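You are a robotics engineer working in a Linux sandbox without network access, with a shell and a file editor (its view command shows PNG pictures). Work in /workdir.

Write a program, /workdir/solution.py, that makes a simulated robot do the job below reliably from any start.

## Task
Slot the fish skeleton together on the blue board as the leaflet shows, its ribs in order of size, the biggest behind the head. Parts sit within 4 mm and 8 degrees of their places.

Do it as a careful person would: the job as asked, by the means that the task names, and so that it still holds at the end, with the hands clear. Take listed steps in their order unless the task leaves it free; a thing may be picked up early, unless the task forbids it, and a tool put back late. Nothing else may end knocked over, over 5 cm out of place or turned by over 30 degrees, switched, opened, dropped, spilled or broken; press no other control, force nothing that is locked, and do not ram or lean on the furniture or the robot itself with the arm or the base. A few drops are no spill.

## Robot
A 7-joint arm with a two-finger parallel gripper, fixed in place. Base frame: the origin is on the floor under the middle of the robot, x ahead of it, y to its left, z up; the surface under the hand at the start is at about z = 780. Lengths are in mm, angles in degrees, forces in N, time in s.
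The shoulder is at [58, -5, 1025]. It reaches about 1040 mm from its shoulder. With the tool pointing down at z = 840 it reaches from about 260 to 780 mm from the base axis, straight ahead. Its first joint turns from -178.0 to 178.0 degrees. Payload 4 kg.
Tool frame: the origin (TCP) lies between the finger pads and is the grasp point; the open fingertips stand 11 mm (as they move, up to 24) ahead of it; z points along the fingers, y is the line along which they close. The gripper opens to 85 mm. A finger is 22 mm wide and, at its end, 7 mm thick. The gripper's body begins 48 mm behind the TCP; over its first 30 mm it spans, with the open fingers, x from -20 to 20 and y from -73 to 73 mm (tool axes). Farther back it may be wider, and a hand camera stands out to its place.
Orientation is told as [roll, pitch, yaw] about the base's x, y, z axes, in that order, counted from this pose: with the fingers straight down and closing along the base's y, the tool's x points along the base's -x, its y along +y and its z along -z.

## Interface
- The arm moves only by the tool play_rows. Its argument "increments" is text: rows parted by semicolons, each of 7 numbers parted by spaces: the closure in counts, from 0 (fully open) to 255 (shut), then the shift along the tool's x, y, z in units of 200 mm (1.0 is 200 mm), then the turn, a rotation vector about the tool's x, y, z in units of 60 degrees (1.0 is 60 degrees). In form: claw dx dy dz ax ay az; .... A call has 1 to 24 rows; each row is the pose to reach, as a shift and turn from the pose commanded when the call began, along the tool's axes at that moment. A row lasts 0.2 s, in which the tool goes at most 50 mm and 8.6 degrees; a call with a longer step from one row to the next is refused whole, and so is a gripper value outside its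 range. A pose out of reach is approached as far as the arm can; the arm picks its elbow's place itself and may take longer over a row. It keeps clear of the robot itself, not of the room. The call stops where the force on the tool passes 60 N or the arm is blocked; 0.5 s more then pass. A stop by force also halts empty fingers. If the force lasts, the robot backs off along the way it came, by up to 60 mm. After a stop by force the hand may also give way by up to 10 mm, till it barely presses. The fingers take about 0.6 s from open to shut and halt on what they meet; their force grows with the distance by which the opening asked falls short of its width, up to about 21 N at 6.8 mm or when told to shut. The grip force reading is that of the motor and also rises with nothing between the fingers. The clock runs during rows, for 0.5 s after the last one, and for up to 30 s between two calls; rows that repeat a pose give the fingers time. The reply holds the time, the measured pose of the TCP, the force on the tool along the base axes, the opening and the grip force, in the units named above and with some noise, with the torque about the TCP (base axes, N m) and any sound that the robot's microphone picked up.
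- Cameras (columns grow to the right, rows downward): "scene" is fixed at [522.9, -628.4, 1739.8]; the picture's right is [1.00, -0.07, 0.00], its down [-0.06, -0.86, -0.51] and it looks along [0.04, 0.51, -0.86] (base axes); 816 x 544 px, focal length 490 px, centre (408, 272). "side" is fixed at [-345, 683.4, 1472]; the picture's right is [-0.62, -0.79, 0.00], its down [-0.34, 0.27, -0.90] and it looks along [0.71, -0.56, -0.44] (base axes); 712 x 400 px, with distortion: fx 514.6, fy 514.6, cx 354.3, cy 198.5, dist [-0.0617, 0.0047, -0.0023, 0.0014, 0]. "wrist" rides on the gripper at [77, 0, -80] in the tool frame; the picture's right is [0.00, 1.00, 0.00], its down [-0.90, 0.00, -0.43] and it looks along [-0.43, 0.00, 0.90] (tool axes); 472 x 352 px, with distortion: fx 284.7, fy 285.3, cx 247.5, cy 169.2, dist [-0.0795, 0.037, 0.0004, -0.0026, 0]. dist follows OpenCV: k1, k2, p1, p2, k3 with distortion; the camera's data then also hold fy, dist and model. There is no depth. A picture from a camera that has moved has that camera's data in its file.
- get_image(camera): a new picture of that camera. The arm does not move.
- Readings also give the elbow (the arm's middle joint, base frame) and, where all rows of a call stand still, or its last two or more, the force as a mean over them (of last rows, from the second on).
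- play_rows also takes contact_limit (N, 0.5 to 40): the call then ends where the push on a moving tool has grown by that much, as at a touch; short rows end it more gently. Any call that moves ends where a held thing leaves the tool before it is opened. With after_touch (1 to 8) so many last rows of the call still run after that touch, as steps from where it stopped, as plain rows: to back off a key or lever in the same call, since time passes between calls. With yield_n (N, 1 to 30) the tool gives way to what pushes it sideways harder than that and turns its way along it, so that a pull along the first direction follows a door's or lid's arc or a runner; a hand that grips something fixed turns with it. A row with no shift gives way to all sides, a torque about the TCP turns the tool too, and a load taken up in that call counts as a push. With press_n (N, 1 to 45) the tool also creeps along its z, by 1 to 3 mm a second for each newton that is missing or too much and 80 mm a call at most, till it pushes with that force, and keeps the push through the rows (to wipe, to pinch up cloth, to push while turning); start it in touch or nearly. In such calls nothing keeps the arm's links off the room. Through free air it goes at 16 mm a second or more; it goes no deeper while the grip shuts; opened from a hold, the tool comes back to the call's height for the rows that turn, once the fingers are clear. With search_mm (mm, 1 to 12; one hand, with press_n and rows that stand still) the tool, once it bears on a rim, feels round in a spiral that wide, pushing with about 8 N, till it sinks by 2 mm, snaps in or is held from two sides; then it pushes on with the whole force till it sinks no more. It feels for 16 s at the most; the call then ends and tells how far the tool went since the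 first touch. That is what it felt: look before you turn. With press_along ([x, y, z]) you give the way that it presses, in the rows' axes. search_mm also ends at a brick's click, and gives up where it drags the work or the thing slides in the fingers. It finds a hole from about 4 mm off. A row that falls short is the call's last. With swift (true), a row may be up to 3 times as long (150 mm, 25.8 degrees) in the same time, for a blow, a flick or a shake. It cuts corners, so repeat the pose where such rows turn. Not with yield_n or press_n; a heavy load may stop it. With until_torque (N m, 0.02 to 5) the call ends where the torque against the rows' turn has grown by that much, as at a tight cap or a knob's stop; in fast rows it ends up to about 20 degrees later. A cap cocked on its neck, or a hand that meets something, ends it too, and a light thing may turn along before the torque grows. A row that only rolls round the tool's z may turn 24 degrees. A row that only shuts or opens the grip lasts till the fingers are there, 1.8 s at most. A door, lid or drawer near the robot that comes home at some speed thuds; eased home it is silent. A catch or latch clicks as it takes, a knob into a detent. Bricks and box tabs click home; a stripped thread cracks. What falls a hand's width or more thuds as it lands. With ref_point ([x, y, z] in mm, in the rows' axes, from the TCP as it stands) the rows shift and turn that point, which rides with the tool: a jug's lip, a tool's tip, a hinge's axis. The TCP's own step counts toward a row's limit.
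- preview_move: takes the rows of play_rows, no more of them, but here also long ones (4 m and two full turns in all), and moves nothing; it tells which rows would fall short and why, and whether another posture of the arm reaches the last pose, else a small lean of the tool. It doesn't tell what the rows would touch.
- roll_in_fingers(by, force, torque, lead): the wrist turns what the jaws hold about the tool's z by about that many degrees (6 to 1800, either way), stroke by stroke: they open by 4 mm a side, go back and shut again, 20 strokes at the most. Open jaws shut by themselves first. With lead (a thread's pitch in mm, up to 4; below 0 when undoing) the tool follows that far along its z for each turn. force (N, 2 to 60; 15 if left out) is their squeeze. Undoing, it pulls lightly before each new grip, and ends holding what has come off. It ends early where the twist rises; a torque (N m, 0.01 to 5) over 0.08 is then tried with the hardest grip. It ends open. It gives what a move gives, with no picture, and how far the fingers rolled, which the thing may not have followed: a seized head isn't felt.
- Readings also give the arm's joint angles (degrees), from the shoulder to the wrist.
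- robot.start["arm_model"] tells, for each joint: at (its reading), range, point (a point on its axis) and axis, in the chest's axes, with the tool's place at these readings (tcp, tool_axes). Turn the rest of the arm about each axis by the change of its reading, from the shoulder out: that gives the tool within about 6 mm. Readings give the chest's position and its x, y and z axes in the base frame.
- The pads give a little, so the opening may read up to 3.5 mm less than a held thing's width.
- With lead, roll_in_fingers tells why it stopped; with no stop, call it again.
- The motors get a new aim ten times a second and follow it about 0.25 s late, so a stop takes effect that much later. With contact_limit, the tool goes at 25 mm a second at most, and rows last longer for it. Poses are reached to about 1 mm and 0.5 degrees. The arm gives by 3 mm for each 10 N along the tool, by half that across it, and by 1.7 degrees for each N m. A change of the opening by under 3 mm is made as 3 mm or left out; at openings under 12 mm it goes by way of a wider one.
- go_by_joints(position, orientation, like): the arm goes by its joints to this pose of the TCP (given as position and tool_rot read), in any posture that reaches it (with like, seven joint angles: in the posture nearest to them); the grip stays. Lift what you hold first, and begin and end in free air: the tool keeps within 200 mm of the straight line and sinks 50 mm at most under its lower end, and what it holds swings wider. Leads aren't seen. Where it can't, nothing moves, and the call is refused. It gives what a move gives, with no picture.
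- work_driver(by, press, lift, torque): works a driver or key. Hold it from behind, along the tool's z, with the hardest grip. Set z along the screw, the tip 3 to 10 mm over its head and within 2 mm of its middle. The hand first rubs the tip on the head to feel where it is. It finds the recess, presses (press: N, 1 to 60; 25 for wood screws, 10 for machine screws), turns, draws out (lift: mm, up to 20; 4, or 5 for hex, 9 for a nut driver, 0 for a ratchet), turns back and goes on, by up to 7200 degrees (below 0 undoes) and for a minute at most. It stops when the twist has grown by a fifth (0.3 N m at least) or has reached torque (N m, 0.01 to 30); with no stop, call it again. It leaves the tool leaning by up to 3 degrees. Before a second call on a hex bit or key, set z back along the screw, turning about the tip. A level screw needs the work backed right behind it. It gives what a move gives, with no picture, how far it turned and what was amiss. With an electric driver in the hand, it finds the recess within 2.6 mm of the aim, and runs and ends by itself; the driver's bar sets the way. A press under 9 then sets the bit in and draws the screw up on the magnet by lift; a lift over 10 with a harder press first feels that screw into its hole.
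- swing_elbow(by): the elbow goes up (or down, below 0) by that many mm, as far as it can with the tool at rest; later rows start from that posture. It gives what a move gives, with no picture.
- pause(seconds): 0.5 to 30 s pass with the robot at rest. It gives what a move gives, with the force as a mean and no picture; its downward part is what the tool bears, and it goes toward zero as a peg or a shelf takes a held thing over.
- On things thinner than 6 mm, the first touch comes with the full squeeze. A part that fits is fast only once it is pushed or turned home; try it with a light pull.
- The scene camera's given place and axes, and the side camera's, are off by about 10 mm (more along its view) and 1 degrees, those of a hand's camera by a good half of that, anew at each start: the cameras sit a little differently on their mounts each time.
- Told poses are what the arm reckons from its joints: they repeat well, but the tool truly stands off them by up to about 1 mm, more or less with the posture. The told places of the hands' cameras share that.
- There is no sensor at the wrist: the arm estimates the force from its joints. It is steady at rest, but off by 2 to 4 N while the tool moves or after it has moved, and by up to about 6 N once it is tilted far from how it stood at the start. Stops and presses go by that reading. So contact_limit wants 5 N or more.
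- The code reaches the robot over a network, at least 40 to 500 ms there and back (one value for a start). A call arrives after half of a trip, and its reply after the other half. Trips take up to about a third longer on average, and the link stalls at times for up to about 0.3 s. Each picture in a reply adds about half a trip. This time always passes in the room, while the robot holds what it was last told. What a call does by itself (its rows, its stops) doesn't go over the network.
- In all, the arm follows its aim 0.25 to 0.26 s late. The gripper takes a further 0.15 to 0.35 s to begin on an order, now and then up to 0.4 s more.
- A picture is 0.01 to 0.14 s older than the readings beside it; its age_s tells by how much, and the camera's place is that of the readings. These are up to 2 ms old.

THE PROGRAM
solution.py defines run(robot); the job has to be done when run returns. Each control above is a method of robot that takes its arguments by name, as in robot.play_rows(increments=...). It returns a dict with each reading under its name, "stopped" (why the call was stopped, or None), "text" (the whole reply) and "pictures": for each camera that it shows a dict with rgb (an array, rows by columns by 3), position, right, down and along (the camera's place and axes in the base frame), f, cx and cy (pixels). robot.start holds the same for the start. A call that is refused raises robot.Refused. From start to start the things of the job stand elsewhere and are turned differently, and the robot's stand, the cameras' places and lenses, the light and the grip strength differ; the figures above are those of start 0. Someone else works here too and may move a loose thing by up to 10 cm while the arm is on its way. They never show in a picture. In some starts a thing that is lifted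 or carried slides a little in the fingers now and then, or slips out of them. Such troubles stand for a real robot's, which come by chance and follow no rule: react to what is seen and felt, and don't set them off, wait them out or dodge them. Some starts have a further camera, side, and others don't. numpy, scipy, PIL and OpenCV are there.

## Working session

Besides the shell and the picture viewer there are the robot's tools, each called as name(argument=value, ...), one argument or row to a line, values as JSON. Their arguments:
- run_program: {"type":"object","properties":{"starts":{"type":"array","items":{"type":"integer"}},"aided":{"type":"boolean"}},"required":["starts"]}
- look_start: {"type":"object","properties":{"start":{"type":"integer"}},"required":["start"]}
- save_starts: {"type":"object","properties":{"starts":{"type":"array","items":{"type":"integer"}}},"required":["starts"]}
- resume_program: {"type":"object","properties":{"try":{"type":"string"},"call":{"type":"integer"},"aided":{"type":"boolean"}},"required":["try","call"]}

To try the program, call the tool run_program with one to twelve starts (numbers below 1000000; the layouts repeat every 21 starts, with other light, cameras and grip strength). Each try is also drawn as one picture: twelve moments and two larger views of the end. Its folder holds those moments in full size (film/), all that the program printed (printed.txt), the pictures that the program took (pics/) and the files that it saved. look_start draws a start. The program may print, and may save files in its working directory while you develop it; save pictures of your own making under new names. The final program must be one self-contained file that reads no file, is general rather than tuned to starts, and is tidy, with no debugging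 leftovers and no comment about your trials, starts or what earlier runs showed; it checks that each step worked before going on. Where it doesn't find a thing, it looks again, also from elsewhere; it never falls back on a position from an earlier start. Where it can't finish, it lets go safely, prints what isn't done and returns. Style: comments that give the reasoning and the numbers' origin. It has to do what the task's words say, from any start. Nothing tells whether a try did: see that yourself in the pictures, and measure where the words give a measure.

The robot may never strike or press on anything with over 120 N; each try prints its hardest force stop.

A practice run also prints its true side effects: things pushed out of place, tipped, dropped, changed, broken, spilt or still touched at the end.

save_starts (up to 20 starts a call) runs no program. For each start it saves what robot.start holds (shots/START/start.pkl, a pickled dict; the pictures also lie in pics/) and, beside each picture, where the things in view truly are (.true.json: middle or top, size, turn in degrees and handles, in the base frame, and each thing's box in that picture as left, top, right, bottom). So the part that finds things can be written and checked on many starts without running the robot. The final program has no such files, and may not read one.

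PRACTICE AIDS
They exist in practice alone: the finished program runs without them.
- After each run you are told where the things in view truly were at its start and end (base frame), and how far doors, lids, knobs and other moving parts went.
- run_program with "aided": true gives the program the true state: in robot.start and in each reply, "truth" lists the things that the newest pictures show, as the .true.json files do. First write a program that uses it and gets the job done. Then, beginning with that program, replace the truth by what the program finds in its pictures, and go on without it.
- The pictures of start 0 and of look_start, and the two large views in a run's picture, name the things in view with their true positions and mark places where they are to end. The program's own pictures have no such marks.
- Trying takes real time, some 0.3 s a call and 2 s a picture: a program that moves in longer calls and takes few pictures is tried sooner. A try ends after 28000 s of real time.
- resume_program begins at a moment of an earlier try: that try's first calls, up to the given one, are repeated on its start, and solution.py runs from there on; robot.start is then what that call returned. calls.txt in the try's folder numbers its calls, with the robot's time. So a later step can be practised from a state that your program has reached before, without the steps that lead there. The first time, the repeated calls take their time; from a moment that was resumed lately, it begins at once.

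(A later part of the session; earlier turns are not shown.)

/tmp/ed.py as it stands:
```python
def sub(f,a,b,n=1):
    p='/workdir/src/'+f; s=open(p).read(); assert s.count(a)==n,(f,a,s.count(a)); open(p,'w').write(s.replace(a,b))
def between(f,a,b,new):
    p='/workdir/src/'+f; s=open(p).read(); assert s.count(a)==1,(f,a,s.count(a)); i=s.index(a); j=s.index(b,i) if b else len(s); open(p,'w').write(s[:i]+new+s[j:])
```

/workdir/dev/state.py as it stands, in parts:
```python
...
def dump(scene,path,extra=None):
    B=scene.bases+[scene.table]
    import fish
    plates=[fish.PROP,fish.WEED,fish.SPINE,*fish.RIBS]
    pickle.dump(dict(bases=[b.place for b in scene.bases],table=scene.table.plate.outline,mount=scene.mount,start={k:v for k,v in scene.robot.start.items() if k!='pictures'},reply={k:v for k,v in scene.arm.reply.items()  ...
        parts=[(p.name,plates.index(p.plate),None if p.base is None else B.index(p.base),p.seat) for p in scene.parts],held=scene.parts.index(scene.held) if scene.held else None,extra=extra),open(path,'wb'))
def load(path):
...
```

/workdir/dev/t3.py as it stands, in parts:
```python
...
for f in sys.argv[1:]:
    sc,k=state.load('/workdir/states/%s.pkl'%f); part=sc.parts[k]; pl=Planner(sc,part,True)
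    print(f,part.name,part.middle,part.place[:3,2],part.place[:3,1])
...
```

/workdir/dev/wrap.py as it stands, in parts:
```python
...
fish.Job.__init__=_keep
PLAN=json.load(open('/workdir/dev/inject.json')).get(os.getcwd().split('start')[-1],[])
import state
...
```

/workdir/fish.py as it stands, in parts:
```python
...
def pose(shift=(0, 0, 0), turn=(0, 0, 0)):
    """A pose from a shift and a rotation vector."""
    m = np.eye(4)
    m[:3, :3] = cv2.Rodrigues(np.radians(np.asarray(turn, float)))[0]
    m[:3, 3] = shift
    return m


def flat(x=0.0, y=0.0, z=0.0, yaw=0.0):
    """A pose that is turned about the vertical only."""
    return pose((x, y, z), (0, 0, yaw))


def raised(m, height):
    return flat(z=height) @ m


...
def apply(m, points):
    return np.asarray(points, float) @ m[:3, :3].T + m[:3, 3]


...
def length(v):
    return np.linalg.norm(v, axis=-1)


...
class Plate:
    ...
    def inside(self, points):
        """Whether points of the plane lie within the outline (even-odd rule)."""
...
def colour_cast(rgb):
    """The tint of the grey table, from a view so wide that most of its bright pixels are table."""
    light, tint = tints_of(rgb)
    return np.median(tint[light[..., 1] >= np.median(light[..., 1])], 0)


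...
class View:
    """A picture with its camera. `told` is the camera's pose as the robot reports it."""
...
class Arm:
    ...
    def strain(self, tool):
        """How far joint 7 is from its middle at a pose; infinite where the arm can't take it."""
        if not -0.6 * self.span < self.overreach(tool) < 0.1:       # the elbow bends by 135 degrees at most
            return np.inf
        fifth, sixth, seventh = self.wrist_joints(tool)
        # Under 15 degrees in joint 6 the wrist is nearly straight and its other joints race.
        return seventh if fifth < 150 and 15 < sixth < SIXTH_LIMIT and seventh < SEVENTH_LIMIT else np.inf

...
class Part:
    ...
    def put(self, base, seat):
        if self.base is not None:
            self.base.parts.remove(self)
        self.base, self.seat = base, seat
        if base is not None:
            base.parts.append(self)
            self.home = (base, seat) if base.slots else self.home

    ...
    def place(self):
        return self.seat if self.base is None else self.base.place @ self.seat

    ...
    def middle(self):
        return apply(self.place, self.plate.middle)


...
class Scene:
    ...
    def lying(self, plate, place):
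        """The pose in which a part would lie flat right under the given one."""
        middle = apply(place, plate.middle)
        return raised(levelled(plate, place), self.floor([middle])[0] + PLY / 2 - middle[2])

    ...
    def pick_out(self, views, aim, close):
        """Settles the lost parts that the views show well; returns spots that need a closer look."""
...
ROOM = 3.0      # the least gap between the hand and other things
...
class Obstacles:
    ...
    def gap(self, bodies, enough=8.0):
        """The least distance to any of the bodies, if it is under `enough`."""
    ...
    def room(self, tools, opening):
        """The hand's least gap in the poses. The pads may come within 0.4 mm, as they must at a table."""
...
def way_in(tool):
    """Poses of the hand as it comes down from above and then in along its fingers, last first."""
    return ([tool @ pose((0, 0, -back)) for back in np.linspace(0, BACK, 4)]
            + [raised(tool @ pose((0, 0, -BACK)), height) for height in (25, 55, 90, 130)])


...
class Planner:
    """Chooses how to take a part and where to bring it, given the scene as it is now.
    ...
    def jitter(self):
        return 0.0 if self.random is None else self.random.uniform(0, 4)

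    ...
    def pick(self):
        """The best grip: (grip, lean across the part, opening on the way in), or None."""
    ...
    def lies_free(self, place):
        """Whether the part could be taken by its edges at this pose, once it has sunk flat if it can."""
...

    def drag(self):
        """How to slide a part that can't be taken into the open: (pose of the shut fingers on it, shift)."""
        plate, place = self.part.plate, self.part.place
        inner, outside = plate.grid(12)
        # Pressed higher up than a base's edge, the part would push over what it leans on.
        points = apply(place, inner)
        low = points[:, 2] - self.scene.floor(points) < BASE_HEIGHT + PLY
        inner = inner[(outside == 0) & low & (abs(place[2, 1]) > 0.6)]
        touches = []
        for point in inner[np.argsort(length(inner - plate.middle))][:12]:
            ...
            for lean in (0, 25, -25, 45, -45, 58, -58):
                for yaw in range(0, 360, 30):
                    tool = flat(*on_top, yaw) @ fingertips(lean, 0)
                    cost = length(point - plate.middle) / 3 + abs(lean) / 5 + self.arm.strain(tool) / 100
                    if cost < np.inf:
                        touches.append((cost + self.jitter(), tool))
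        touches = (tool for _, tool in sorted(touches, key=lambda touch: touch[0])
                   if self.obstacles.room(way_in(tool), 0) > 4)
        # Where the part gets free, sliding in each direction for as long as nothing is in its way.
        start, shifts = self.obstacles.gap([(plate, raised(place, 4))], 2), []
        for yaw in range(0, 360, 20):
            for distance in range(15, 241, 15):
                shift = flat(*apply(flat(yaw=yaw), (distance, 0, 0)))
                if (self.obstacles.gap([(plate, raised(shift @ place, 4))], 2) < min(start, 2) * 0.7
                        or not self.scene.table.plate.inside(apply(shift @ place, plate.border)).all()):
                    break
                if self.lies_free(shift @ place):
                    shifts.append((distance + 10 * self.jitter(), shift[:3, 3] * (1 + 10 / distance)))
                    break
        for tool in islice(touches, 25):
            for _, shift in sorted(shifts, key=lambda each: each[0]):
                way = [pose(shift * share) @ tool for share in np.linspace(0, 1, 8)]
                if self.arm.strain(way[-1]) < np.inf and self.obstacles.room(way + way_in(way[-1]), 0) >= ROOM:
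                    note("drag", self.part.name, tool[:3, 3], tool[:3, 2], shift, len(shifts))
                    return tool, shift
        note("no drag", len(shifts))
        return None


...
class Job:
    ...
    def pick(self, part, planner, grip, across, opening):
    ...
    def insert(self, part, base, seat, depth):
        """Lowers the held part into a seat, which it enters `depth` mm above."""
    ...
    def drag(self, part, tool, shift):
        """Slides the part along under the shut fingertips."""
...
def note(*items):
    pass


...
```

View /workdir/rib303.png

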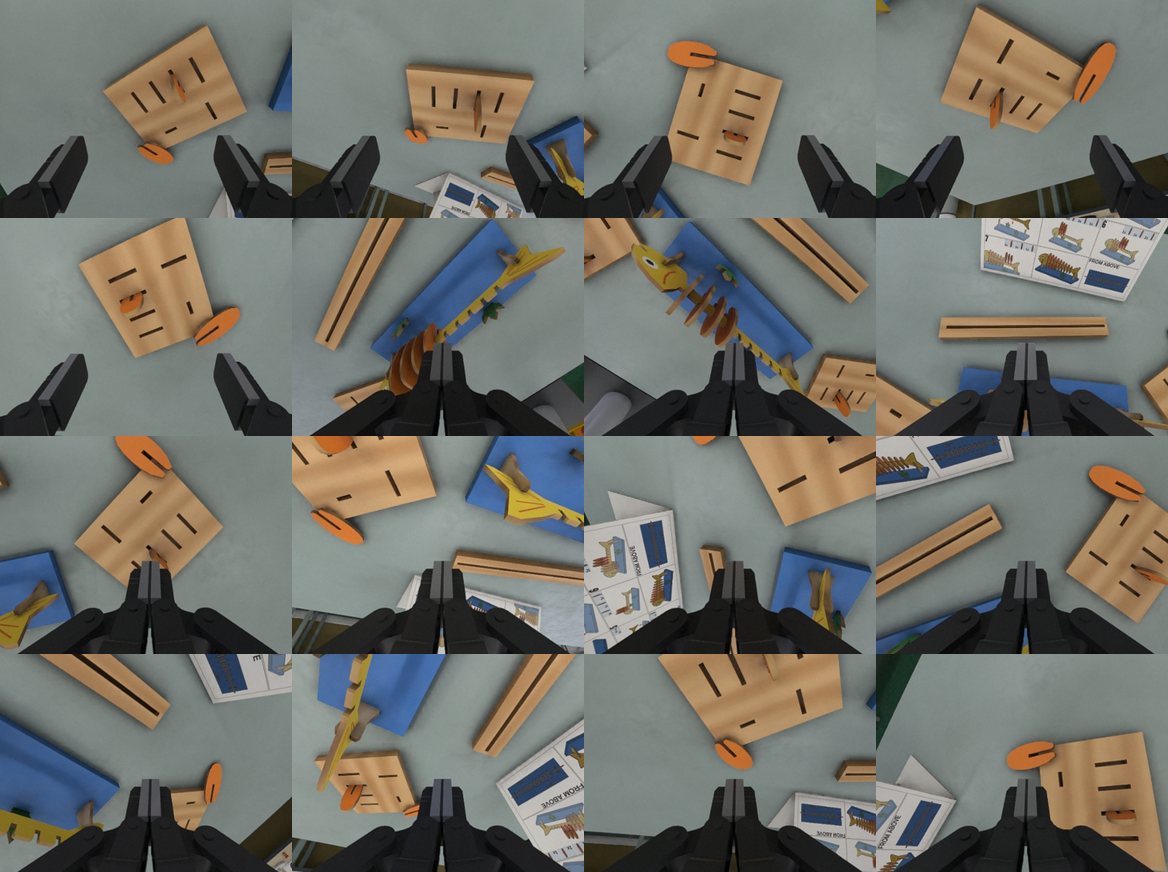

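```bash
cd /workdir; sed -n '/    def snap/,/    def facing/p' src/55_scene.py; grep -n "class View" -A22 src/30_view.py
```

```text
    def snap(self):
        view = View(self.robot.get_image(camera="wrist")["pictures"]["wrist"], self.mount, self.white)
        view.hand = hand_bodies(self.arm.tool, self.arm.width)[:4]
        if self.held is not None:
            view.hand.append((self.held.plate, self.arm.tool @ self.held.seat))
        return view

    def viewpoint(self, target, distance, turn=0.0, lean=0.0, slant=0.0):
        """A pose over all things that looks at the target.

        The hand is turned from the arm's direction, leans along that, and slants the camera's way.
        """
        arm = self.arm
        heading = arm.azimuth(target) + turn
        leaning = arm.outward_lean(target, lean) + apply(flat(yaw=heading), (0, slant, 0))
        for further in range(0, 500, 10):
            tool = arm.looking_at(target, distance + further, heading, leaning)
            if self.lowest([tool], arm.width) > self.top() + 6:
                break
        return tool

    def look(self, *where, **how):
        self.go(self.viewpoint(*where, **how))
        return self.snap()

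    def look_around(self, target, distance):
        """Pictures of the target from above and from four sides that differ as much as the arm allows."""
        tools = [self.viewpoint(target, distance, turn, lean, slant) for turn in range(-140, 141, 35)
                 for lean, slant in ((0, 0), (0, 18), (25, 0), (55, 0))]
        # From lower than 43 degrees, the things hide too much of each other.
        tools = [tool for tool in tools if (tool @ CAMERA)[2, 2] < -0.68 and self.arm.strain(tool) < 150]
        if not tools:
            return []
        lines = np.array([(tool @ CAMERA)[:3, 2] for tool in tools])
        chosen, views = [lines[:, 2].argmin()], []
        for _ in range(4):
            chosen.append((lines @ lines[chosen].T).max(1).argmin())
        for k in np.unique(chosen):
            self.go(tools[k])
            views.append(self.snap())
        return views

    def facing(self, base):
34:class View:
35-    """A picture with its camera. `told` is the camera's pose as the robot reports it."""
36-
37-    def __init__(self, picture, mount, white):
38-        self.rgb = picture["rgb"]
39-        self.size = np.array(self.rgb.shape[1::-1])
40-        self.focal = np.array([picture["f"], picture.get("fy", picture["f"])])
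41-        self.centre = np.array([picture["cx"], picture["cy"]])
42-        self.dist = np.array(picture.get("dist", np.zeros(5)), float)
43-        self.told = np.eye(4)
44-        axes = np.column_stack([picture[k] for k in ("right", "down", "along")])
45-        self.told[:3, :3] = Rotation.from_matrix(axes).as_matrix()
46-        self.told[:3, 3] = picture["position"]
47-        self.camera = self.told @ mount
48-        self.hand = []      # the fingers, which hide things
49-        self.colours, self.tint = colours_of(self.rgb, white)
50-
51-    def project(self, points, camera=None):
52-        p = apply(inverse(self.camera if camera is None else camera), points)
53-        z = np.maximum(p[..., 2], 1e-3)
54-        # Far outside the picture the lens model folds back, so points are held short of that.
55-        x, y = np.clip(p[..., 0] / z, -2, 2), np.clip(p[..., 1] / z, -2, 2)
56-        k1, k2, p1, p2, k3 = self.dist
```

```bash
cd /workdir && cat > dev/t303.py <<'E'
import sys; sys.path.insert(0,'/workdir'); sys.path.insert(0,'/workdir/dev')
import fish,state,json,time
from fish import *
from PIL import Image
np.set_printoptions(precision=2,suppress=True,linewidth=200)
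fish.note=lambda *a: print('  ',*[np.round(x,2) if isinstance(x,(float,np.ndarray)) else x for x in a[:7]])
P='/workdir/runs/033_start303/pics/%03d_wrist'
def pic(n): return dict(json.load(open(P%n+'.json')),rgb=np.array(Image.open(P%n+'.png').convert('RGB')))
sc,k=state.load('/workdir/runs/034_start303/state_316.pkl'); part=sc.parts[k]; print(part.name)
sc.white=colour_cast(pic(0)['rgb']); sc.held=None; part.put(None,flat(700,-400,790))
def views(ns): return [View(pic(n),sc.mount,sc.white) for n in ns]
sc.pick_out(views((437,439,441,443,445)),np.array([777,-425,790.]),True)
print(part.base and part.base.name,part.middle,part.place[:3,2],part.place[:3,1])
state.dump(sc,'/workdir/states/rib303.pkl',k)
for rnd in (None,np.random.default_rng(0),np.random.default_rng(1)):
    pl=Planner(sc,part,True,rnd); t=time.time(); p=pl.pick(); print('pick',p is not None, 'drag',pl.drag() is not None,'%.1f'%(time.time()-t))
print(sc.arm.shoulder, length(part.middle[:2]-sc.arm.shoulder[:2]))
for n in (445,458,460,462,464,467,469,471,473,475,480,482,484,486,488,490,497): 
    v=pic(n); p=np.array(v['position']); a=np.array(v['along']); print(n,p+a*(790-p[2])/a[2],end='; ')
E
python3 dev/t303.py
```

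```text
rib 5
   still there rib 5 0.04
   FOUND rib 5 [ 767.11 -442.96  802.73] [ 768.97 -440.91  799.04] [ 0.75  0.58 -0.33] [-0.27 -0.19 -0.94] 0.96Traceback (most recent call last):
  File "/workdir/dev/t303.py", line 12, in <module>
    sc.pick_out(views((437,439,441,443,445)),np.array([777,-425,790.]),True)
    ~~~~~~~~~~~^^^^^^^^^^^^^^^^^^^^^^^^^^^^^^^^^^^^^^^^^^^^^^^^^^^^^^^^^^^^^
  File "/workdir/fish.py", line 1427, in pick_out
    self.settle(part, resting)
    ~~~~~~~~~~~^^^^^^^^^^^^^^^
  File "/workdir/fish.py", line 1370, in settle
    base, seat = part.home
    ^^^^^^^^^^
TypeError: cannot unpack non-iterable NoneType object
```

```bash
cd /workdir && sed -i 's/^sc.white=/part.home=(sc.blocks[1],flat())\nsc.white=/' dev/t303.py && cat >> dev/t303.py <<'E'
print()
part.put(None,part.place); sc.pick_out(views((480,482,484,486,488)),np.array([777,-425,790.]),True)
print(part.base and part.base.name,part.middle,part.place[:3,2],part.place[:3,1])
state.dump(sc,'/workdir/states/rib303b.pkl',k)
for rnd in (None,np.random.default_rng(0),np.random.default_rng(1)):
    pl=Planner(sc,part,True,rnd); t=time.time(); p=pl.pick(); print('pick',p is not None, 'drag',pl.drag() is not None,'%.1f'%(time.time()-t))
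E
python3 dev/t303.py
```

```text
rib 5
   still there rib 5 0.04
   FOUND rib 5 [ 767.11 -442.96  802.73] [ 768.97 -440.91  799.04] [ 0.75  0.58 -0.33] [-0.27 -0.19 -0.94] 0.96
table [ 768.97 -440.91  799.92] [ 0.75  0.58 -0.33] [-0.27 -0.19 -0.94]
   drag rib 5 [ 765.92 -439.15  829.49] [ 0.37 -0.21 -0.91] [-35.6  201.89   0.  ] 1
pick False drag True 1.1
   drag rib 5 [ 767.21 -437.86  829.49] [ 0.21 -0.37 -0.91] [-35.6  201.89   0.  ] 1
pick False drag True 0.6
   drag rib 5 [ 765.44 -440.91  829.49] [ 0.42 -0.   -0.91] [-35.6  201.89   0.  ] 1
pick False drag True 0.6
[  60.    -0.1 1024.7] 834.8400414736833
445 [ 648.08 -457.45  790.  ]; 458 [569.04 -35.84 790.  ]; 460 [568.69 -61.5  790.  ]; 462 [777.93   3.63 790.  ]; 464 [ 632.88 -414.27  790.  ]; 467 [ 740.6  -236.81  790.  ]; 469 [ 737.03 -233.67  790.  ]; 471 [ 732.63 -239.05  790.  ]; 473 [ 732.04 -244.51  790.  ]; 475 [ 736.94 -245.76  790.  ]; 480 [ 784.44 -421.21  790.  ]; 482 [ 777.79 -422.73  790.  ]; 484 [ 774.41 -423.05  790.  ]; 486 [ 773.76 -427.66  790.  ]; 488 [ 776.77 -434.31  790.  ]; 490 [458.26 399.82 790.  ]; 497 [491.45 -78.95 790.  ]; 
   still there rib 5 0.12
   FOUND rib 5 [ 774.35 -423.64  802.43] [ 775.85 -424.69  795.81] [ 0.77  0.59 -0.25] [0.21 0.14 0.97] 0.98
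table [ 775.85 -424.69  795.89] [ 0.77  0.59 -0.25] [0.21 0.14 0.97]
   no drag 0
pick False drag False 0.9
   no drag 0
pick False drag False 0.7
   no drag 0
pick False drag False 0.5
```

```bash
cd /workdir && cat > /tmp/e.py <<'E'
import sys; sys.path.insert(0,'/workdir/dev')
from ed import *
sub('58_plan.py','''    def drag(self):
''','''    def slides(self, place):
        """For each direction, the shifts that the part can make from a pose before something is in its way."""
        plate = self.part.plate
        start = self.obstacles.gap([(plate, raised(place, 4))], 2)

        def is_clear(shift):
            return (self.obstacles.gap([(plate, raised(pose(shift) @ place, 4))], 2) >= 0.7 * start
                    and self.scene.table.plate.inside(apply(pose(shift) @ place, plate.border)).all())

        return [takewhile(is_clear, np.outer(range(15, 241, 15), flat(yaw=yaw)[:3, 0])) for yaw in range(0, 360, 20)]

    def ways_out(self, place):
        """The least shift in each direction after which the part lies free."""
        return [shift for line in self.slides(place)
                for shift in islice((each for each in line if self.lies_free(pose(each) @ place)), 1)]

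    def drag(self):
''')
between('58_plan.py','        # Where the part gets free, sliding in each direction','        note("no drag"','''        shifts = self.ways_out(place)
        if not shifts:
            # Behind a corner it takes two slides. The first, of 45 or 90 mm, ends flat on the table.
            asides = [(shift, self.scene.lying(plate, pose(shift) @ place))
                      for line in self.slides(place) for shift in islice(line, 2, 6, 3)]
            shifts = [shift for shift, level in asides
                      if self.obstacles.gap([(plate, raised(level, 4))], 2) >= 2 and self.ways_out(level)]
        shifts.sort(key=lambda shift: length(shift) + 10 * self.jitter())
        for tool in islice(touches, 25):
            # The part lags behind the fingers, which therefore go 10 mm further.
            for shift in (shift * (1 + 10 / length(shift)) for shift in shifts):
                way = [pose(shift * share) @ tool for share in np.linspace(0, 1, 8)]
                if self.arm.strain(way[-1]) < np.inf and self.obstacles.room(way + way_in(way[-1]), 0) >= ROOM:
                    note("drag", self.part.name, tool[:3, 3], tool[:3, 2], shift, len(shifts))
                    return tool, shift
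''')
E
python3 /tmp/e.py; grep -n "^from itertools" src/00_head.py; sed -i 's/^from itertools import \(.*\)$/from itertools import \1, takewhile/' src/00_head.py; grep -n "^from itertools" src/00_head.py; ./build.sh; cat > dev/t4.py <<'E'
import sys; sys.path.insert(0,'/workdir')
import fish,state,time
from fish import *
np.set_printoptions(precision=2,suppress=True,linewidth=200)
fish.note=lambda *a: print('  ',*[np.round(x,2) if isinstance(x,(float,np.ndarray)) else x for x in a[:6]])
for f in sys.argv[1:]:
    sc,k=state.load('/workdir/states/%s.pkl'%f); part=sc.parts[k]; print(f,part.name,part.middle)
    for step in range(4):
        t=time.time(); pl=Planner(sc,part,True)
        if pl.pick() is not None: break
        d=pl.drag(); print('   %.1fs'%(time.time()-t))
        if d is None: break
        moved=pose(d[1]*(1-5/length(d[1])))@part.place; level=sc.lying(part.plate,moved)
        part.put(sc.table,level if pl.obstacles.gap([(part.plate,raised(level,4))],2)>=2 else moved); print('   now',part.middle)
E
cd dev; python3 t4.py rib303 rib303b spine238b spine226 nodrag292 drag1201
```

```text
3:from itertools import islice, product
3:from itertools import islice, product, takewhile
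rib303 rib 5 [ 768.97 -440.91  799.92]
   drag rib 5 [ 765.92 -439.15  829.49] [ 0.37 -0.21 -0.91] [-35.6  201.89   0.  ] 1
   0.8s
   now [ 734.24 -243.95  783.  ]
   grip rib 5 edges [ 0.  1. -0.] [0. 0. 1.] 0
rib303b rib 5 [ 775.85 -424.69  795.89]
   drag rib 5 [ 772.8  -422.92  825.39] [ 0.37 -0.21 -0.91] [42.13 35.35  0.  ] 8
   4.4s
   now [ 814.15 -392.55  783.  ]
   drag rib 5 [ 811.1  -390.78  812.4 ] [ 0.37 -0.21 -0.91] [-87.5  151.55   0.  ] 1
   0.4s
   now [ 729.15 -245.32  783.  ]
   grip rib 5 edges [ 0. -1. -0.] [ 0. -0.  1.] 0
spine238b backbone [725.62  22.42 794.74]
   drag backbone [725.62  22.42 821.8 ] [ 0. -0. -1.] [12.5  21.65  0.  ] 3
   1.2s
   now [735.62  39.74 794.74]
   grip backbone edges [ 0.   -0.99 -0.1 ] [-1. -0.  0.] 0
spine226 backbone [ 849.99 -156.74  796.61]
   no drag 0
   0.8s
nodrag292 rib 2 [ 739.87 -260.51  794.58]
   no drag 0
   1.4s
drag1201 rib 2 [ 739.87 -260.51  794.58]
   drag rib 2 [ 739.98 -244.42  827.29] [-0. -0. -1.] [-42.13 -35.35   0.  ] 4
   2.7s
   now [ 701.57 -292.65  801.  ]
   grip rib 2 edges [ 0. -1. -0.] [ 0.  0. -1.] 0
```

```bash
cd /workdir; cmp solution.py solution_v4.py && echo same; wc -l solution.py; ls runs | tail -20; diff -r src src_v4 | head -150
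```

```text
same
2104 solution.py
031_start241
031_start251
031_start262
032_start214
032_start230
032_start238
032_start272
033_start300
033_start301
033_start302
033_start303
033_start304
033_start305
033_start306
033_start307
033_start308
033_start309
033_start310
033_start311
034_start303
diff -r src/00_head.py src_v4/00_head.py
3c3
< from itertools import islice, product, takewhile
---
> from itertools import islice, product
diff -r src/58_plan.py src_v4/58_plan.py
344,359d343
<     def slides(self, place):
<         """For each direction, the shifts that the part can make from a pose before something is in its way."""
<         plate = self.part.plate
<         start = self.obstacles.gap([(plate, raised(place, 4))], 2)
< 
<         def is_clear(shift):
<             return (self.obstacles.gap([(plate, raised(pose(shift) @ place, 4))], 2) >= 0.7 * start
<                     and self.scene.table.plate.inside(apply(pose(shift) @ place, plate.border)).all())
< 
<         return [takewhile(is_clear, np.outer(range(15, 241, 15), flat(yaw=yaw)[:3, 0])) for yaw in range(0, 360, 20)]
< 
<     def ways_out(self, place):
<         """The least shift in each direction after which the part lies free."""
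<         return [shift for line in self.slides(place)
<                 for shift in islice((each for each in line if self.lies_free(pose(each) @ place)), 1)]
< 
379,386c363,373
<         shifts = self.ways_out(place)
<         if not shifts:
<             # Behind a corner it takes two slides. The first, of 45 or 90 mm, ends flat on the table.
<             asides = [(shift, self.scene.lying(plate, pose(shift) @ place))
<                       for line in self.slides(place) for shift in islice(line, 2, 6, 3)]
<             shifts = [shift for shift, level in asides
<                       if self.obstacles.gap([(plate, raised(level, 4))], 2) >= 2 and self.ways_out(level)]
<         shifts.sort(key=lambda shift: length(shift) + 10 * self.jitter())
---
>         # Where the part gets free, sliding in each direction for as long as nothing is in its way.
>         start, shifts = self.obstacles.gap([(plate, raised(place, 4))], 2), []
>         for yaw in range(0, 360, 20):
>             for distance in range(15, 241, 15):
>                 shift = flat(*apply(flat(yaw=yaw), (distance, 0, 0)))
>                 if (self.obstacles.gap([(plate, raised(shift @ place, 4))], 2) < min(start, 2) * 0.7
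>                         or not self.scene.table.plate.inside(apply(shift @ place, plate.border)).all()):
>                     break
>                 if self.lies_free(shift @ place):
>                     shifts.append((distance + 10 * self.jitter(), shift[:3, 3] * (1 + 10 / distance)))
>                     break
388,389c375
<             # The part lags behind the fingers, which therefore go 10 mm further.
<             for shift in (shift * (1 + 10 / length(shift)) for shift in shifts):
---
>             for _, shift in sorted(shifts, key=lambda each: each[0]):
```

```bash
cd /workdir; sed -n 315,420p src/58_plan.py; grep -n "def drag" -A48 src/60_job.py
```

```text
                    and self.obstacles.gap([(plate, raised(place, 25))], 21) > 20
                    and self.obstacles.gap([(plate, raised(place, 12))], 9) > 8.9)

        def can_hold(tool, opening, limit):
            return (max(arm.strain(tool), arm.strain(raised(tool, 25))) < limit
                    and self.obstacles.room(way_in(raised(tool, 3)), opening) > 4)

        for choices in (onward[:4], None):
            for spot, yaw in product(spots, sorted(range(0, 360, 15), key=lambda _: self.jitter())):
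                at = flat(*spot, yaw)
                # The next grip gets some margin, as the part never lands just where it should.
                if (arm.strain(at @ tilt @ held) < 150 and is_free(at) and can_hold(at @ tilt @ held, grip.opening, 150)
                        and (choices is None or any(can_hold(raised(at @ lying @ again.tool, PLY / 2),
                                                             again.opening + 10, 130) for again in choices))):
                    return at @ tilt @ held
        raise Trouble("there is no free spot on the table for the %s" % self.part.name)

    def lies_free(self, place):
        """Whether the part could be taken by its edges at this pose, once it has sunk flat if it can."""
        plate = self.part.plate
        level = self.scene.lying(plate, place)
        if not self.obstacles.cover(plate, level) and self.obstacles.gap([(plate, raised(level, 6))], 6) >= 5.5:
            tools = [(raised(level @ grip.tool, 4), grip.opening + 14) for grip in bed_grips(plate) if grip.cost < 0.1]
        else:
            # Between the bases the backbone has no room to lie flat, but its bar then lies hollow.
            tools = [(place @ grip.tool, grip.opening + 4) for grip in bar_grips() if plate is SPINE and grip.cost < 14]
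        return any(tool[2, 2] < -0.9 and self.arm.strain(raised(tool, SLOT_DEPTH)) < np.inf
                   and self.obstacles.room(way_in(tool), opening) > 6 for tool, opening in tools)

    def slides(self, place):
        """For each direction, the shifts that the part can make from a pose before something is in its way."""
        plate = self.part.plate
        start = self.obstacles.gap([(plate, raised(place, 4))], 2)

        def is_clear(shift):
            return (self.obstacles.gap([(plate, raised(pose(shift) @ place, 4))], 2) >= 0.7 * start
                    and self.scene.table.plate.inside(apply(pose(shift) @ place, plate.border)).all())

        return [takewhile(is_clear, np.outer(range(15, 241, 15), flat(yaw=yaw)[:3, 0])) for yaw in range(0, 360, 20)]

    def ways_out(self, place):
        """The least shift in each direction after which the part lies free."""
        return [shift for line in self.slides(place)
                for shift in islice((each for each in line if self.lies_free(pose(each) @ place)), 1)]

    def drag(self):
        """How to slide a part that can't be taken into the open: (pose of the shut fingers on it, shift)."""
        plate, place = self.part.plate, self.part.place
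        inner, outside = plate.grid(12)
        # Pressed higher up than a base's edge, the part would push over what it leans on.
        points = apply(place, inner)
        low = points[:, 2] - self.scene.floor(points) < BASE_HEIGHT + PLY
        inner = inner[(outside == 0) & low & (abs(place[2, 1]) > 0.6)]
        touches = []
        for point in inner[np.argsort(length(inner - plate.middle))][:12]:
            on_top = apply(place, point) + UP * PLY / 2 / abs(place[2, 1])
            for lean in (0, 25, -25, 45, -45, 58, -58):
                for yaw in range(0, 360, 30):
                    tool = flat(*on_top, yaw) @ fingertips(lean, 0)
                    cost = length(point - plate.middle) / 3 + abs(lean) / 5 + self.arm.strain(tool) / 100
                    if cost < np.inf:
                        touches.append((cost + self.jitter(), tool))
        touches = (tool for _, tool in sorted(touches, key=lambda touch: touch[0])
                   if self.obstacles.room(way_in(tool), 0) > 4)
        shifts = self.ways_out(place)
        if not shifts:
            # Behind a corner it takes two slides. The first, of 45 or 90 mm, ends flat on the table.
            asides = [(shift, self.scene.lying(plate, pose(shift) @ place))
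                      for line in self.slides(place) for shift in islice(line, 2, 6, 3)]
            shifts = [shift for shift, level in asides
                      if self.obstacles.gap([(plate, raised(level, 4))], 2) >= 2 and self.ways_out(level)]
        shifts.sort(key=lambda shift: length(shift) + 10 * self.jitter())
        for tool in islice(touches, 25):
            # The part lags behind the fingers, which therefore go 10 mm further.
            for shift in (shift * (1 + 10 / length(shift)) for shift in shifts):
                way = [pose(shift * share) @ tool for share in np.linspace(0, 1, 8)]
                if self.arm.strain(way[-1]) < np.inf and self.obstacles.room(way + way_in(way[-1]), 0) >= ROOM:
                    note("drag", self.part.name, tool[:3, 3], tool[:3, 2], shift, len(shifts))
                    return tool, shift
        note("no drag", len(shifts))
        return None


BEDDING = Plate([box(0, 0, 70, 70)], 20, OTHER, OTHER, flat(z=15))     # the least that a lying part needs

152:    def drag(self, part, tool, shift):
153-        """Slides the part along under the shut fingertips."""
154-        arm = self.arm
155-        self.come_over(self.scene.table, tool @ pose((0, 0, -BACK)), 0)
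156-        arm.feel(raised(tool, 6), 5, 6)
157-        arm.feel(raised(tool, -10), 1.5, 6)
158-        note("on it", arm.tool[:3, 3] - tool[:3, 3], arm.reply["wrist_force"])
159-        start = arm.aim  #dev
160-        count = int(length(shift) / 4) + 1
161-        for first in range(0, count, 24):
162-            left = shift * (1 - first / count)
163-            rows = [pose(left * k / (count - first)) @ arm.aim for k in range(1, min(count - first, 24) + 1)]
164-            arm.play(rows, press_n=6, press_along=(-arm.aim[2, :3]).tolist())
165-        note("dragged", arm.tool[:3, 3] - start[:3, 3], arm.reply["wrist_force"])
166-        part.put(None, pose(shift) @ part.place)
167-        arm.move(raised(arm.aim, 5), raised(arm.aim, 5) @ pose((0, 0, -BACK)), step=12)
168-        self.scene.review(part.middle)
169-
170-    def take(self, part, due, random):
171-        """Picks the part up, or else drags it into the open; tells whether either could be done."""
172-        scene = self.scene
173-        if part.base is scene.strip:
174-            scene.find_again(scene.strip)
175-        planner = Planner(scene, part, due, random)
176-        plan = planner.pick()
177-        if plan is not None:
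178-            self.pick(part, planner, *plan)
179-        elif part.base is scene.table:
180-            plan = planner.drag()
181-            if plan is not None:
182-                self.drag(part, *plan)
183-        return plan is not None
184-
185-    def deliver(self, due, random):
186-        """Brings the held part to its seat; failing that to a spare slot, and at last to the table."""
187-        part = self.scene.held
188-        planner = Planner(self.scene, part, due and self.failures < 2, random)
189-        target = planner.target(self.grip, inverse(part.seat)) if self.failures < self.grip.tries else None
190-        if target is None:
191-            self.lay_down(part, planner)
192-        else:
193-            self.insert(part, *target[1:])
194-
195-    def advance(self, part, random):
196-        """Makes one move towards seating the part; tells whether there was any to make."""
197-        scene = self.scene
198-        if scene.held is not None:
199-            self.deliver(scene.held is part and scene.is_due(part), random)
200-            return True
```

```bash
cd /workdir; ls runs/033_start300 runs/033_start302 runs/034_start303; cat runs/033_start300/printed.txt | tail; cat runs/033_start302/printed.txt | tail
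```

```text
runs/033_start300:
calls.txt
film
film.png
pics
printed.txt
solution.py

runs/033_start302:
calls.txt
film
film.png
pics
printed.txt
solution.py

runs/034_start303:
calls.txt
film
film.png
log.pkl
notes.txt
pics
printed.txt
solution.py
state_105.pkl
state_114.pkl
state_144.pkl
state_164.pkl
state_174.pkl
state_197.pkl
state_220.pkl
state_239.pkl
state_258.pkl
state_278.pkl
state_297.pkl
state_316.pkl
state_336.pkl
state_355.pkl
state_374.pkl
state_393.pkl
state_45.pkl
state_70.pkl
state_89.pkl
The skeleton is complete.
The skeleton is complete.
```

```bash
cd /workdir; grep -n "def gap" -A24 src/*.py; cat dev/t4.py
```

```text
src/58_plan.py:128:    def gap(self, bodies, enough=8.0):
src/58_plan.py-129-        """The least distance to any of the bodies, if it is under `enough`."""
src/58_plan.py-130-        def nearest(plate, place, points):
src/58_plan.py-131-            points = apply(inverse(place @ plate.frame), points)
src/58_plan.py-132-            near = ((points > plate.low - enough) & (points < plate.high + enough)).all(1)
src/58_plan.py-133-            return plate.distance(points[near]).min() if near.any() else enough
src/58_plan.py-134-
src/58_plan.py-135-        for plate, place in bodies:
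src/58_plan.py-136-            border = apply(place, plate.border)
src/58_plan.py-137-            near = ((self.points > border.min(0) - enough) & (self.points < border.max(0) + enough)).all(1)
src/58_plan.py-138-            enough = min(enough, nearest(plate, place, self.points[near]))
src/58_plan.py-139-            low = border[border[:, 2] < BASE_Z + enough]
src/58_plan.py-140-            if len(low) and self.bases:
src/58_plan.py-141-                enough = min(enough, low[:, 2].min() - TABLE_Z, *(nearest(b.plate, b.place, low) for b in self.bases))
src/58_plan.py-142-        return enough
src/58_plan.py-143-
src/58_plan.py-144-    def room(self, tools, opening):
src/58_plan.py-145-        """The hand's least gap in the poses. The pads may come within 0.4 mm, as they must at a table."""
src/58_plan.py-146-        room = 8.0
src/58_plan.py-147-        for tool in tools:
src/58_plan.py-148-            hand = hand_bodies(tool, opening)
src/58_plan.py-149-            room = self.gap(hand[2:], min(room, self.gap(hand[:2], room) + ROOM - 0.4))
src/58_plan.py-150-            if room < ROOM:
src/58_plan.py-151-                break
src/58_plan.py-152-        return room
import sys; sys.path.insert(0,'/workdir')
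import fish,state,time
from fish import *
np.set_printoptions(precision=2,suppress=True,linewidth=200)
fish.note=lambda *a: print('  ',*[np.round(x,2) if isinstance(x,(float,np.ndarray)) else x for x in a[:6]])
for f in sys.argv[1:]:
    sc,k=state.load('/workdir/states/%s.pkl'%f); part=sc.parts[k]; print(f,part.name,part.middle)
    for step in range(4):
        t=time.time(); pl=Planner(sc,part,True)
        if pl.pick() is not None: break
        d=pl.drag(); print('   %.1fs'%(time.time()-t))
        if d is None: break
        moved=pose(d[1]*(1-5/length(d[1])))@part.place; level=sc.lying(part.plate,moved)
        part.put(sc.table,level if pl.obstacles.gap([(part.plate,raised(level,4))],2)>=2 else moved); print('   now',part.middle)
```

View /workdir/runs/033_start302/film.png

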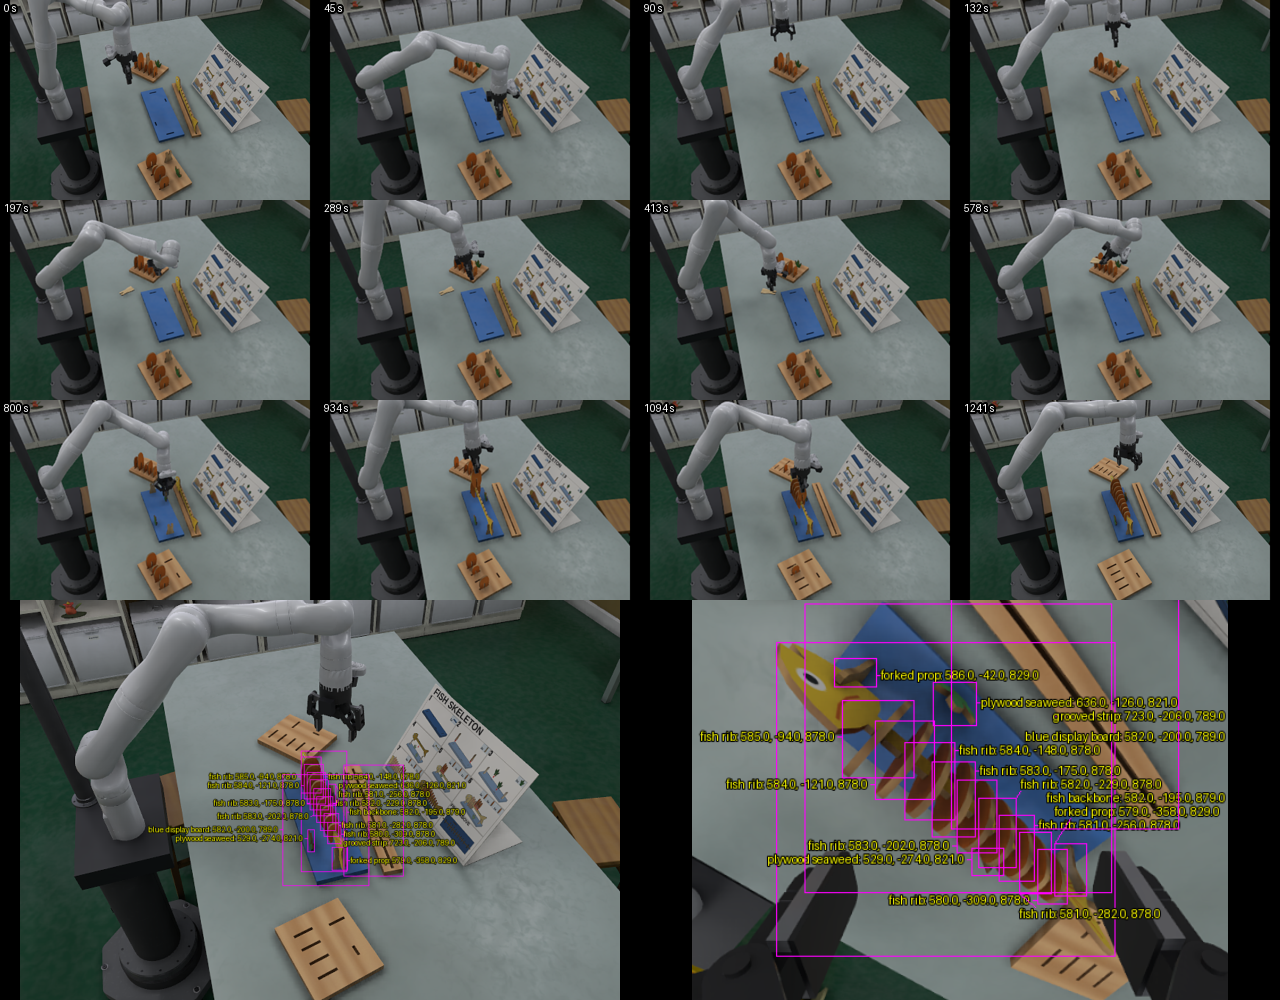

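View /workdir/runs/033_start300/film.png

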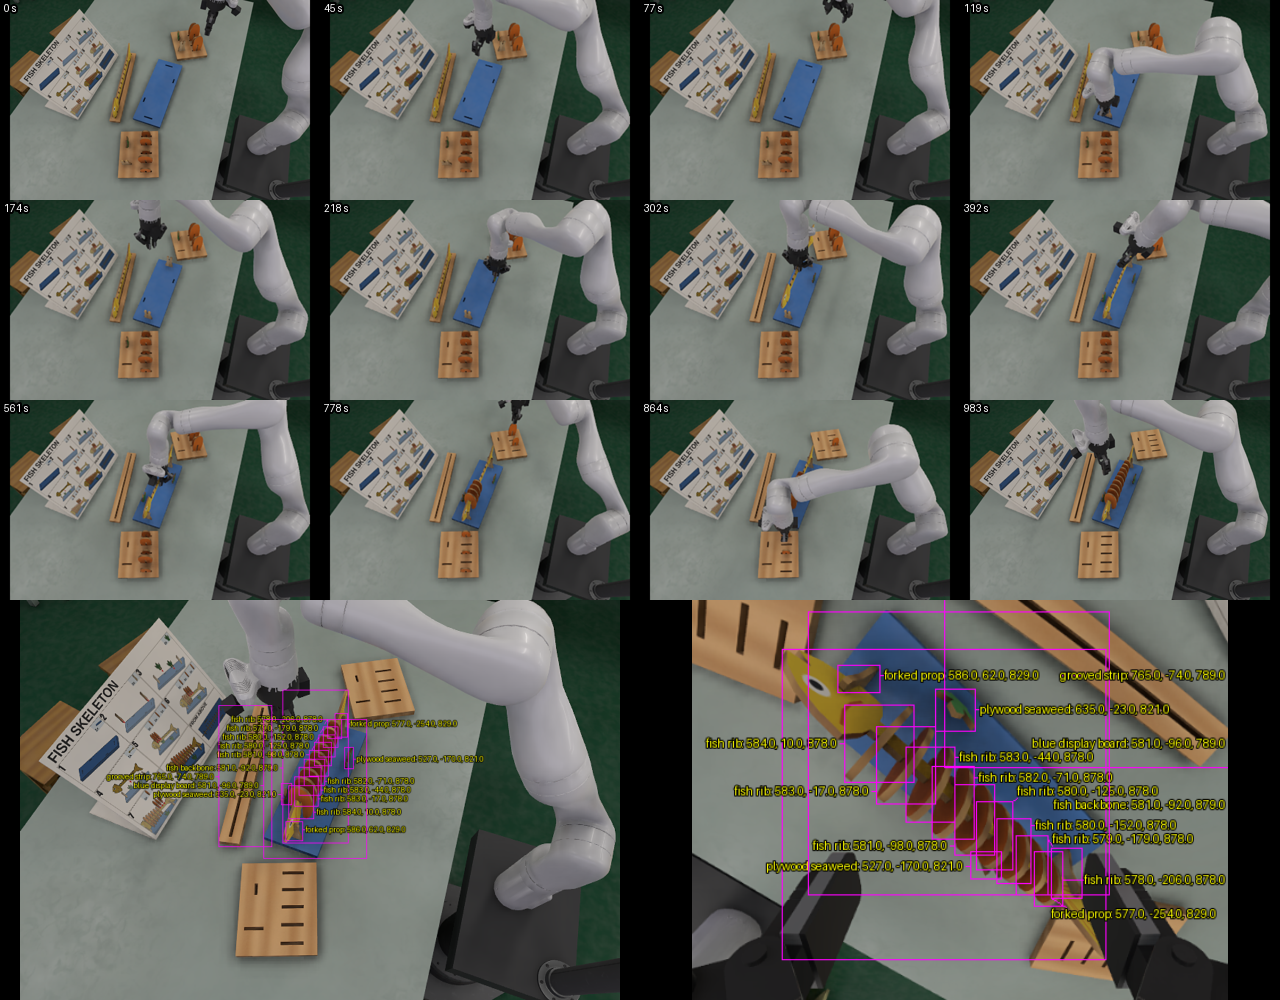

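```bash
cd /workdir/dev; cat > t5.py <<'E'
import sys; sys.path.insert(0,'/workdir')
import fish,state,time
from fish import *
np.set_printoptions(precision=2,suppress=True,linewidth=200)
sc,k=state.load('/workdir/states/drag1201.pkl'); part=sc.parts[k]; print(part.name,part.middle, part.place)
pl=Planner(sc,part,True)
print(pl.obstacles.gap([(part.plate,raised(part.place,4))],2))
for yaw,line in zip(range(0,360,20),pl.slides(part.place)):
    l=list(line); print(yaw,len(l),[int(pl.lies_free(pose(s)@part.place)) for s in l])
print([(b.name,b.place[:3,3]) for b in pl.obstacles.bases])
E
python3 t5.py
```

```text
rib 2 [ 739.87 -260.51  794.58] [[  -0.68   -0.31   -0.67  783.64]
 [  -0.6    -0.3     0.74 -309.23]
 [  -0.43    0.9     0.02  793.34]
 [   0.      0.      0.      1.  ]]
0.0
0 11 [0, 0, 0, 0, 0, 0, 0, 0, 0, 0, 0]
20 13 [0, 0, 0, 0, 0, 0, 0, 0, 0, 0, 0, 0, 0]
40 16 [0, 0, 0, 0, 0, 0, 0, 0, 0, 0, 0, 0, 0, 0, 0, 0]
60 16 [0, 0, 0, 0, 0, 0, 0, 0, 0, 0, 0, 0, 0, 0, 0, 0]
80 16 [0, 0, 1, 1, 1, 1, 1, 1, 1, 1, 1, 1, 1, 1, 1, 0]
100 16 [0, 0, 0, 0, 0, 0, 0, 0, 0, 0, 0, 0, 0, 0, 0, 0]
120 16 [0, 0, 0, 0, 0, 0, 0, 0, 0, 0, 0, 0, 0, 0, 0, 0]
140 16 [0, 0, 0, 0, 0, 0, 0, 0, 0, 0, 0, 0, 0, 0, 0, 0]
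160 16 [0, 0, 0, 0, 0, 0, 0, 0, 0, 0, 0, 0, 0, 0, 0, 0]
180 16 [0, 0, 0, 0, 0, 0, 0, 0, 0, 0, 0, 0, 0, 0, 0, 0]
200 16 [0, 0, 1, 1, 1, 1, 1, 1, 1, 1, 1, 1, 1, 0, 0, 0]
220 16 [0, 0, 1, 1, 1, 1, 1, 1, 1, 1, 1, 1, 1, 1, 1, 1]
240 16 [0, 0, 0, 1, 1, 1, 1, 1, 1, 1, 1, 0, 0, 0, 0, 0]
260 16 [0, 0, 0, 0, 0, 0, 0, 0, 0, 0, 0, 0, 0, 0, 0, 0]
280 14 [0, 0, 0, 0, 0, 0, 0, 0, 0, 0, 0, 0, 0, 0]
300 12 [0, 0, 0, 0, 0, 0, 0, 0, 0, 0, 0, 0]
320 11 [0, 0, 0, 0, 0, 0, 0, 0, 0, 0, 0]
340 11 [0, 0, 0, 0, 0, 0, 0, 0, 0, 0, 0]
[('board', array([580.91,  -1.85, 797.93])), ('strip', array([754.95, -40.16, 798.  ])), ('block of 5 ribs', array([600.72, 339.22, 798.  ])), ('block of 4 ribs', array([ 631.35, -370.08,  798.  ]))]
```

```bash
cd /workdir; head -5 runs/033_start300/calls.txt; for s in 300 301 302 303 304 305 306 307 308 309 310 311; do echo $s $(wc -l < runs/033_start$s/calls.txt) $(grep -ci thud runs/033_start$s/calls.txt); done; awk 'NR>=140 && NR<=230' runs/033_start300/calls.txt | cut -c1-110 | head -100
```

```text
1 1.3 s play_rows
2 8.8 s go_by_joints
3 12.1 s play_rows
4 12.3 s get_image
5 15.7 s play_rows
300 421 0
301 322 0
302 525 0
303 530 0
304 320 0
305 320 0
306 323 0
307 330 0
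308 348 0
309 330 0
310 319 0
311 326 0
140 310.5 s play_rows
141 313.3 s play_rows
142 330.7 s play_rows
143 332.6 s play_rows
144 334.6 s play_rows
145 336.3 s play_rows
146 339.4 s play_rows
147 339.7 s get_image
148 344.4 s play_rows
149 344.7 s get_image
150 347.9 s play_rows
151 348.1 s get_image
152 352.9 s play_rows
153 353.2 s get_image
154 355.1 s play_rows
155 356.3 s play_rows
156 358.2 s play_rows
157 360.8 s play_rows
158 361.0 s get_image
159 365.7 s play_rows
160 365.9 s get_image
161 371.9 s play_rows
162 372.1 s get_image
163 376.0 s play_rows
164 376.2 s get_image
165 382.4 s play_rows
166 383.6 s play_rows
167 383.8 s get_image
168 387.9 s play_rows
169 388.1 s get_image
170 392.2 s play_rows
171 392.4 s get_image
172 396.6 s play_rows
173 396.8 s get_image
174 400.9 s play_rows
175 401.1 s get_image
176 411.2 s play_rows
177 416.7 s play_rows
178 418.0 s play_rows
179 418.2 s get_image
180 422.4 s play_rows
181 422.6 s get_image
182 426.7 s play_rows
183 426.9 s get_image
184 431.0 s play_rows
185 431.2 s get_image
186 435.4 s play_rows
187 435.6 s get_image
188 448.6 s play_rows
189 454.2 s play_rows
190 455.9 s play_rows
191 456.1 s get_image
192 460.2 s play_rows
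193 460.5 s get_image
194 464.6 s play_rows
195 464.8 s get_image
196 468.9 s play_rows
197 469.1 s get_image
198 473.2 s play_rows
199 473.4 s get_image
200 483.5 s play_rows
201 488.4 s play_rows
202 488.7 s get_image
203 492.8 s play_rows
204 493.1 s get_image
205 497.1 s play_rows
206 497.4 s get_image
207 501.4 s play_rows
208 501.7 s get_image
209 505.8 s play_rows
210 507.2 s swing_elbow
211 507.4 s get_image
212 519.9 s play_rows
213 525.4 s play_rows
214 527.0 s play_rows
215 527.2 s get_image
216 531.3 s play_rows
217 531.5 s get_image
218 535.6 s play_rows
219 535.9 s get_image
220 540.0 s play_rows
221 540.2 s get_image
222 544.3 s play_rows
223 545.7 s swing_elbow
224 545.9 s get_image
225 554.6 s play_rows
226 555.8 s play_rows
227 559.0 s play_rows
228 561.3 s play_rows
229 563.0 s play_rows
230 565.4 s play_rows
```

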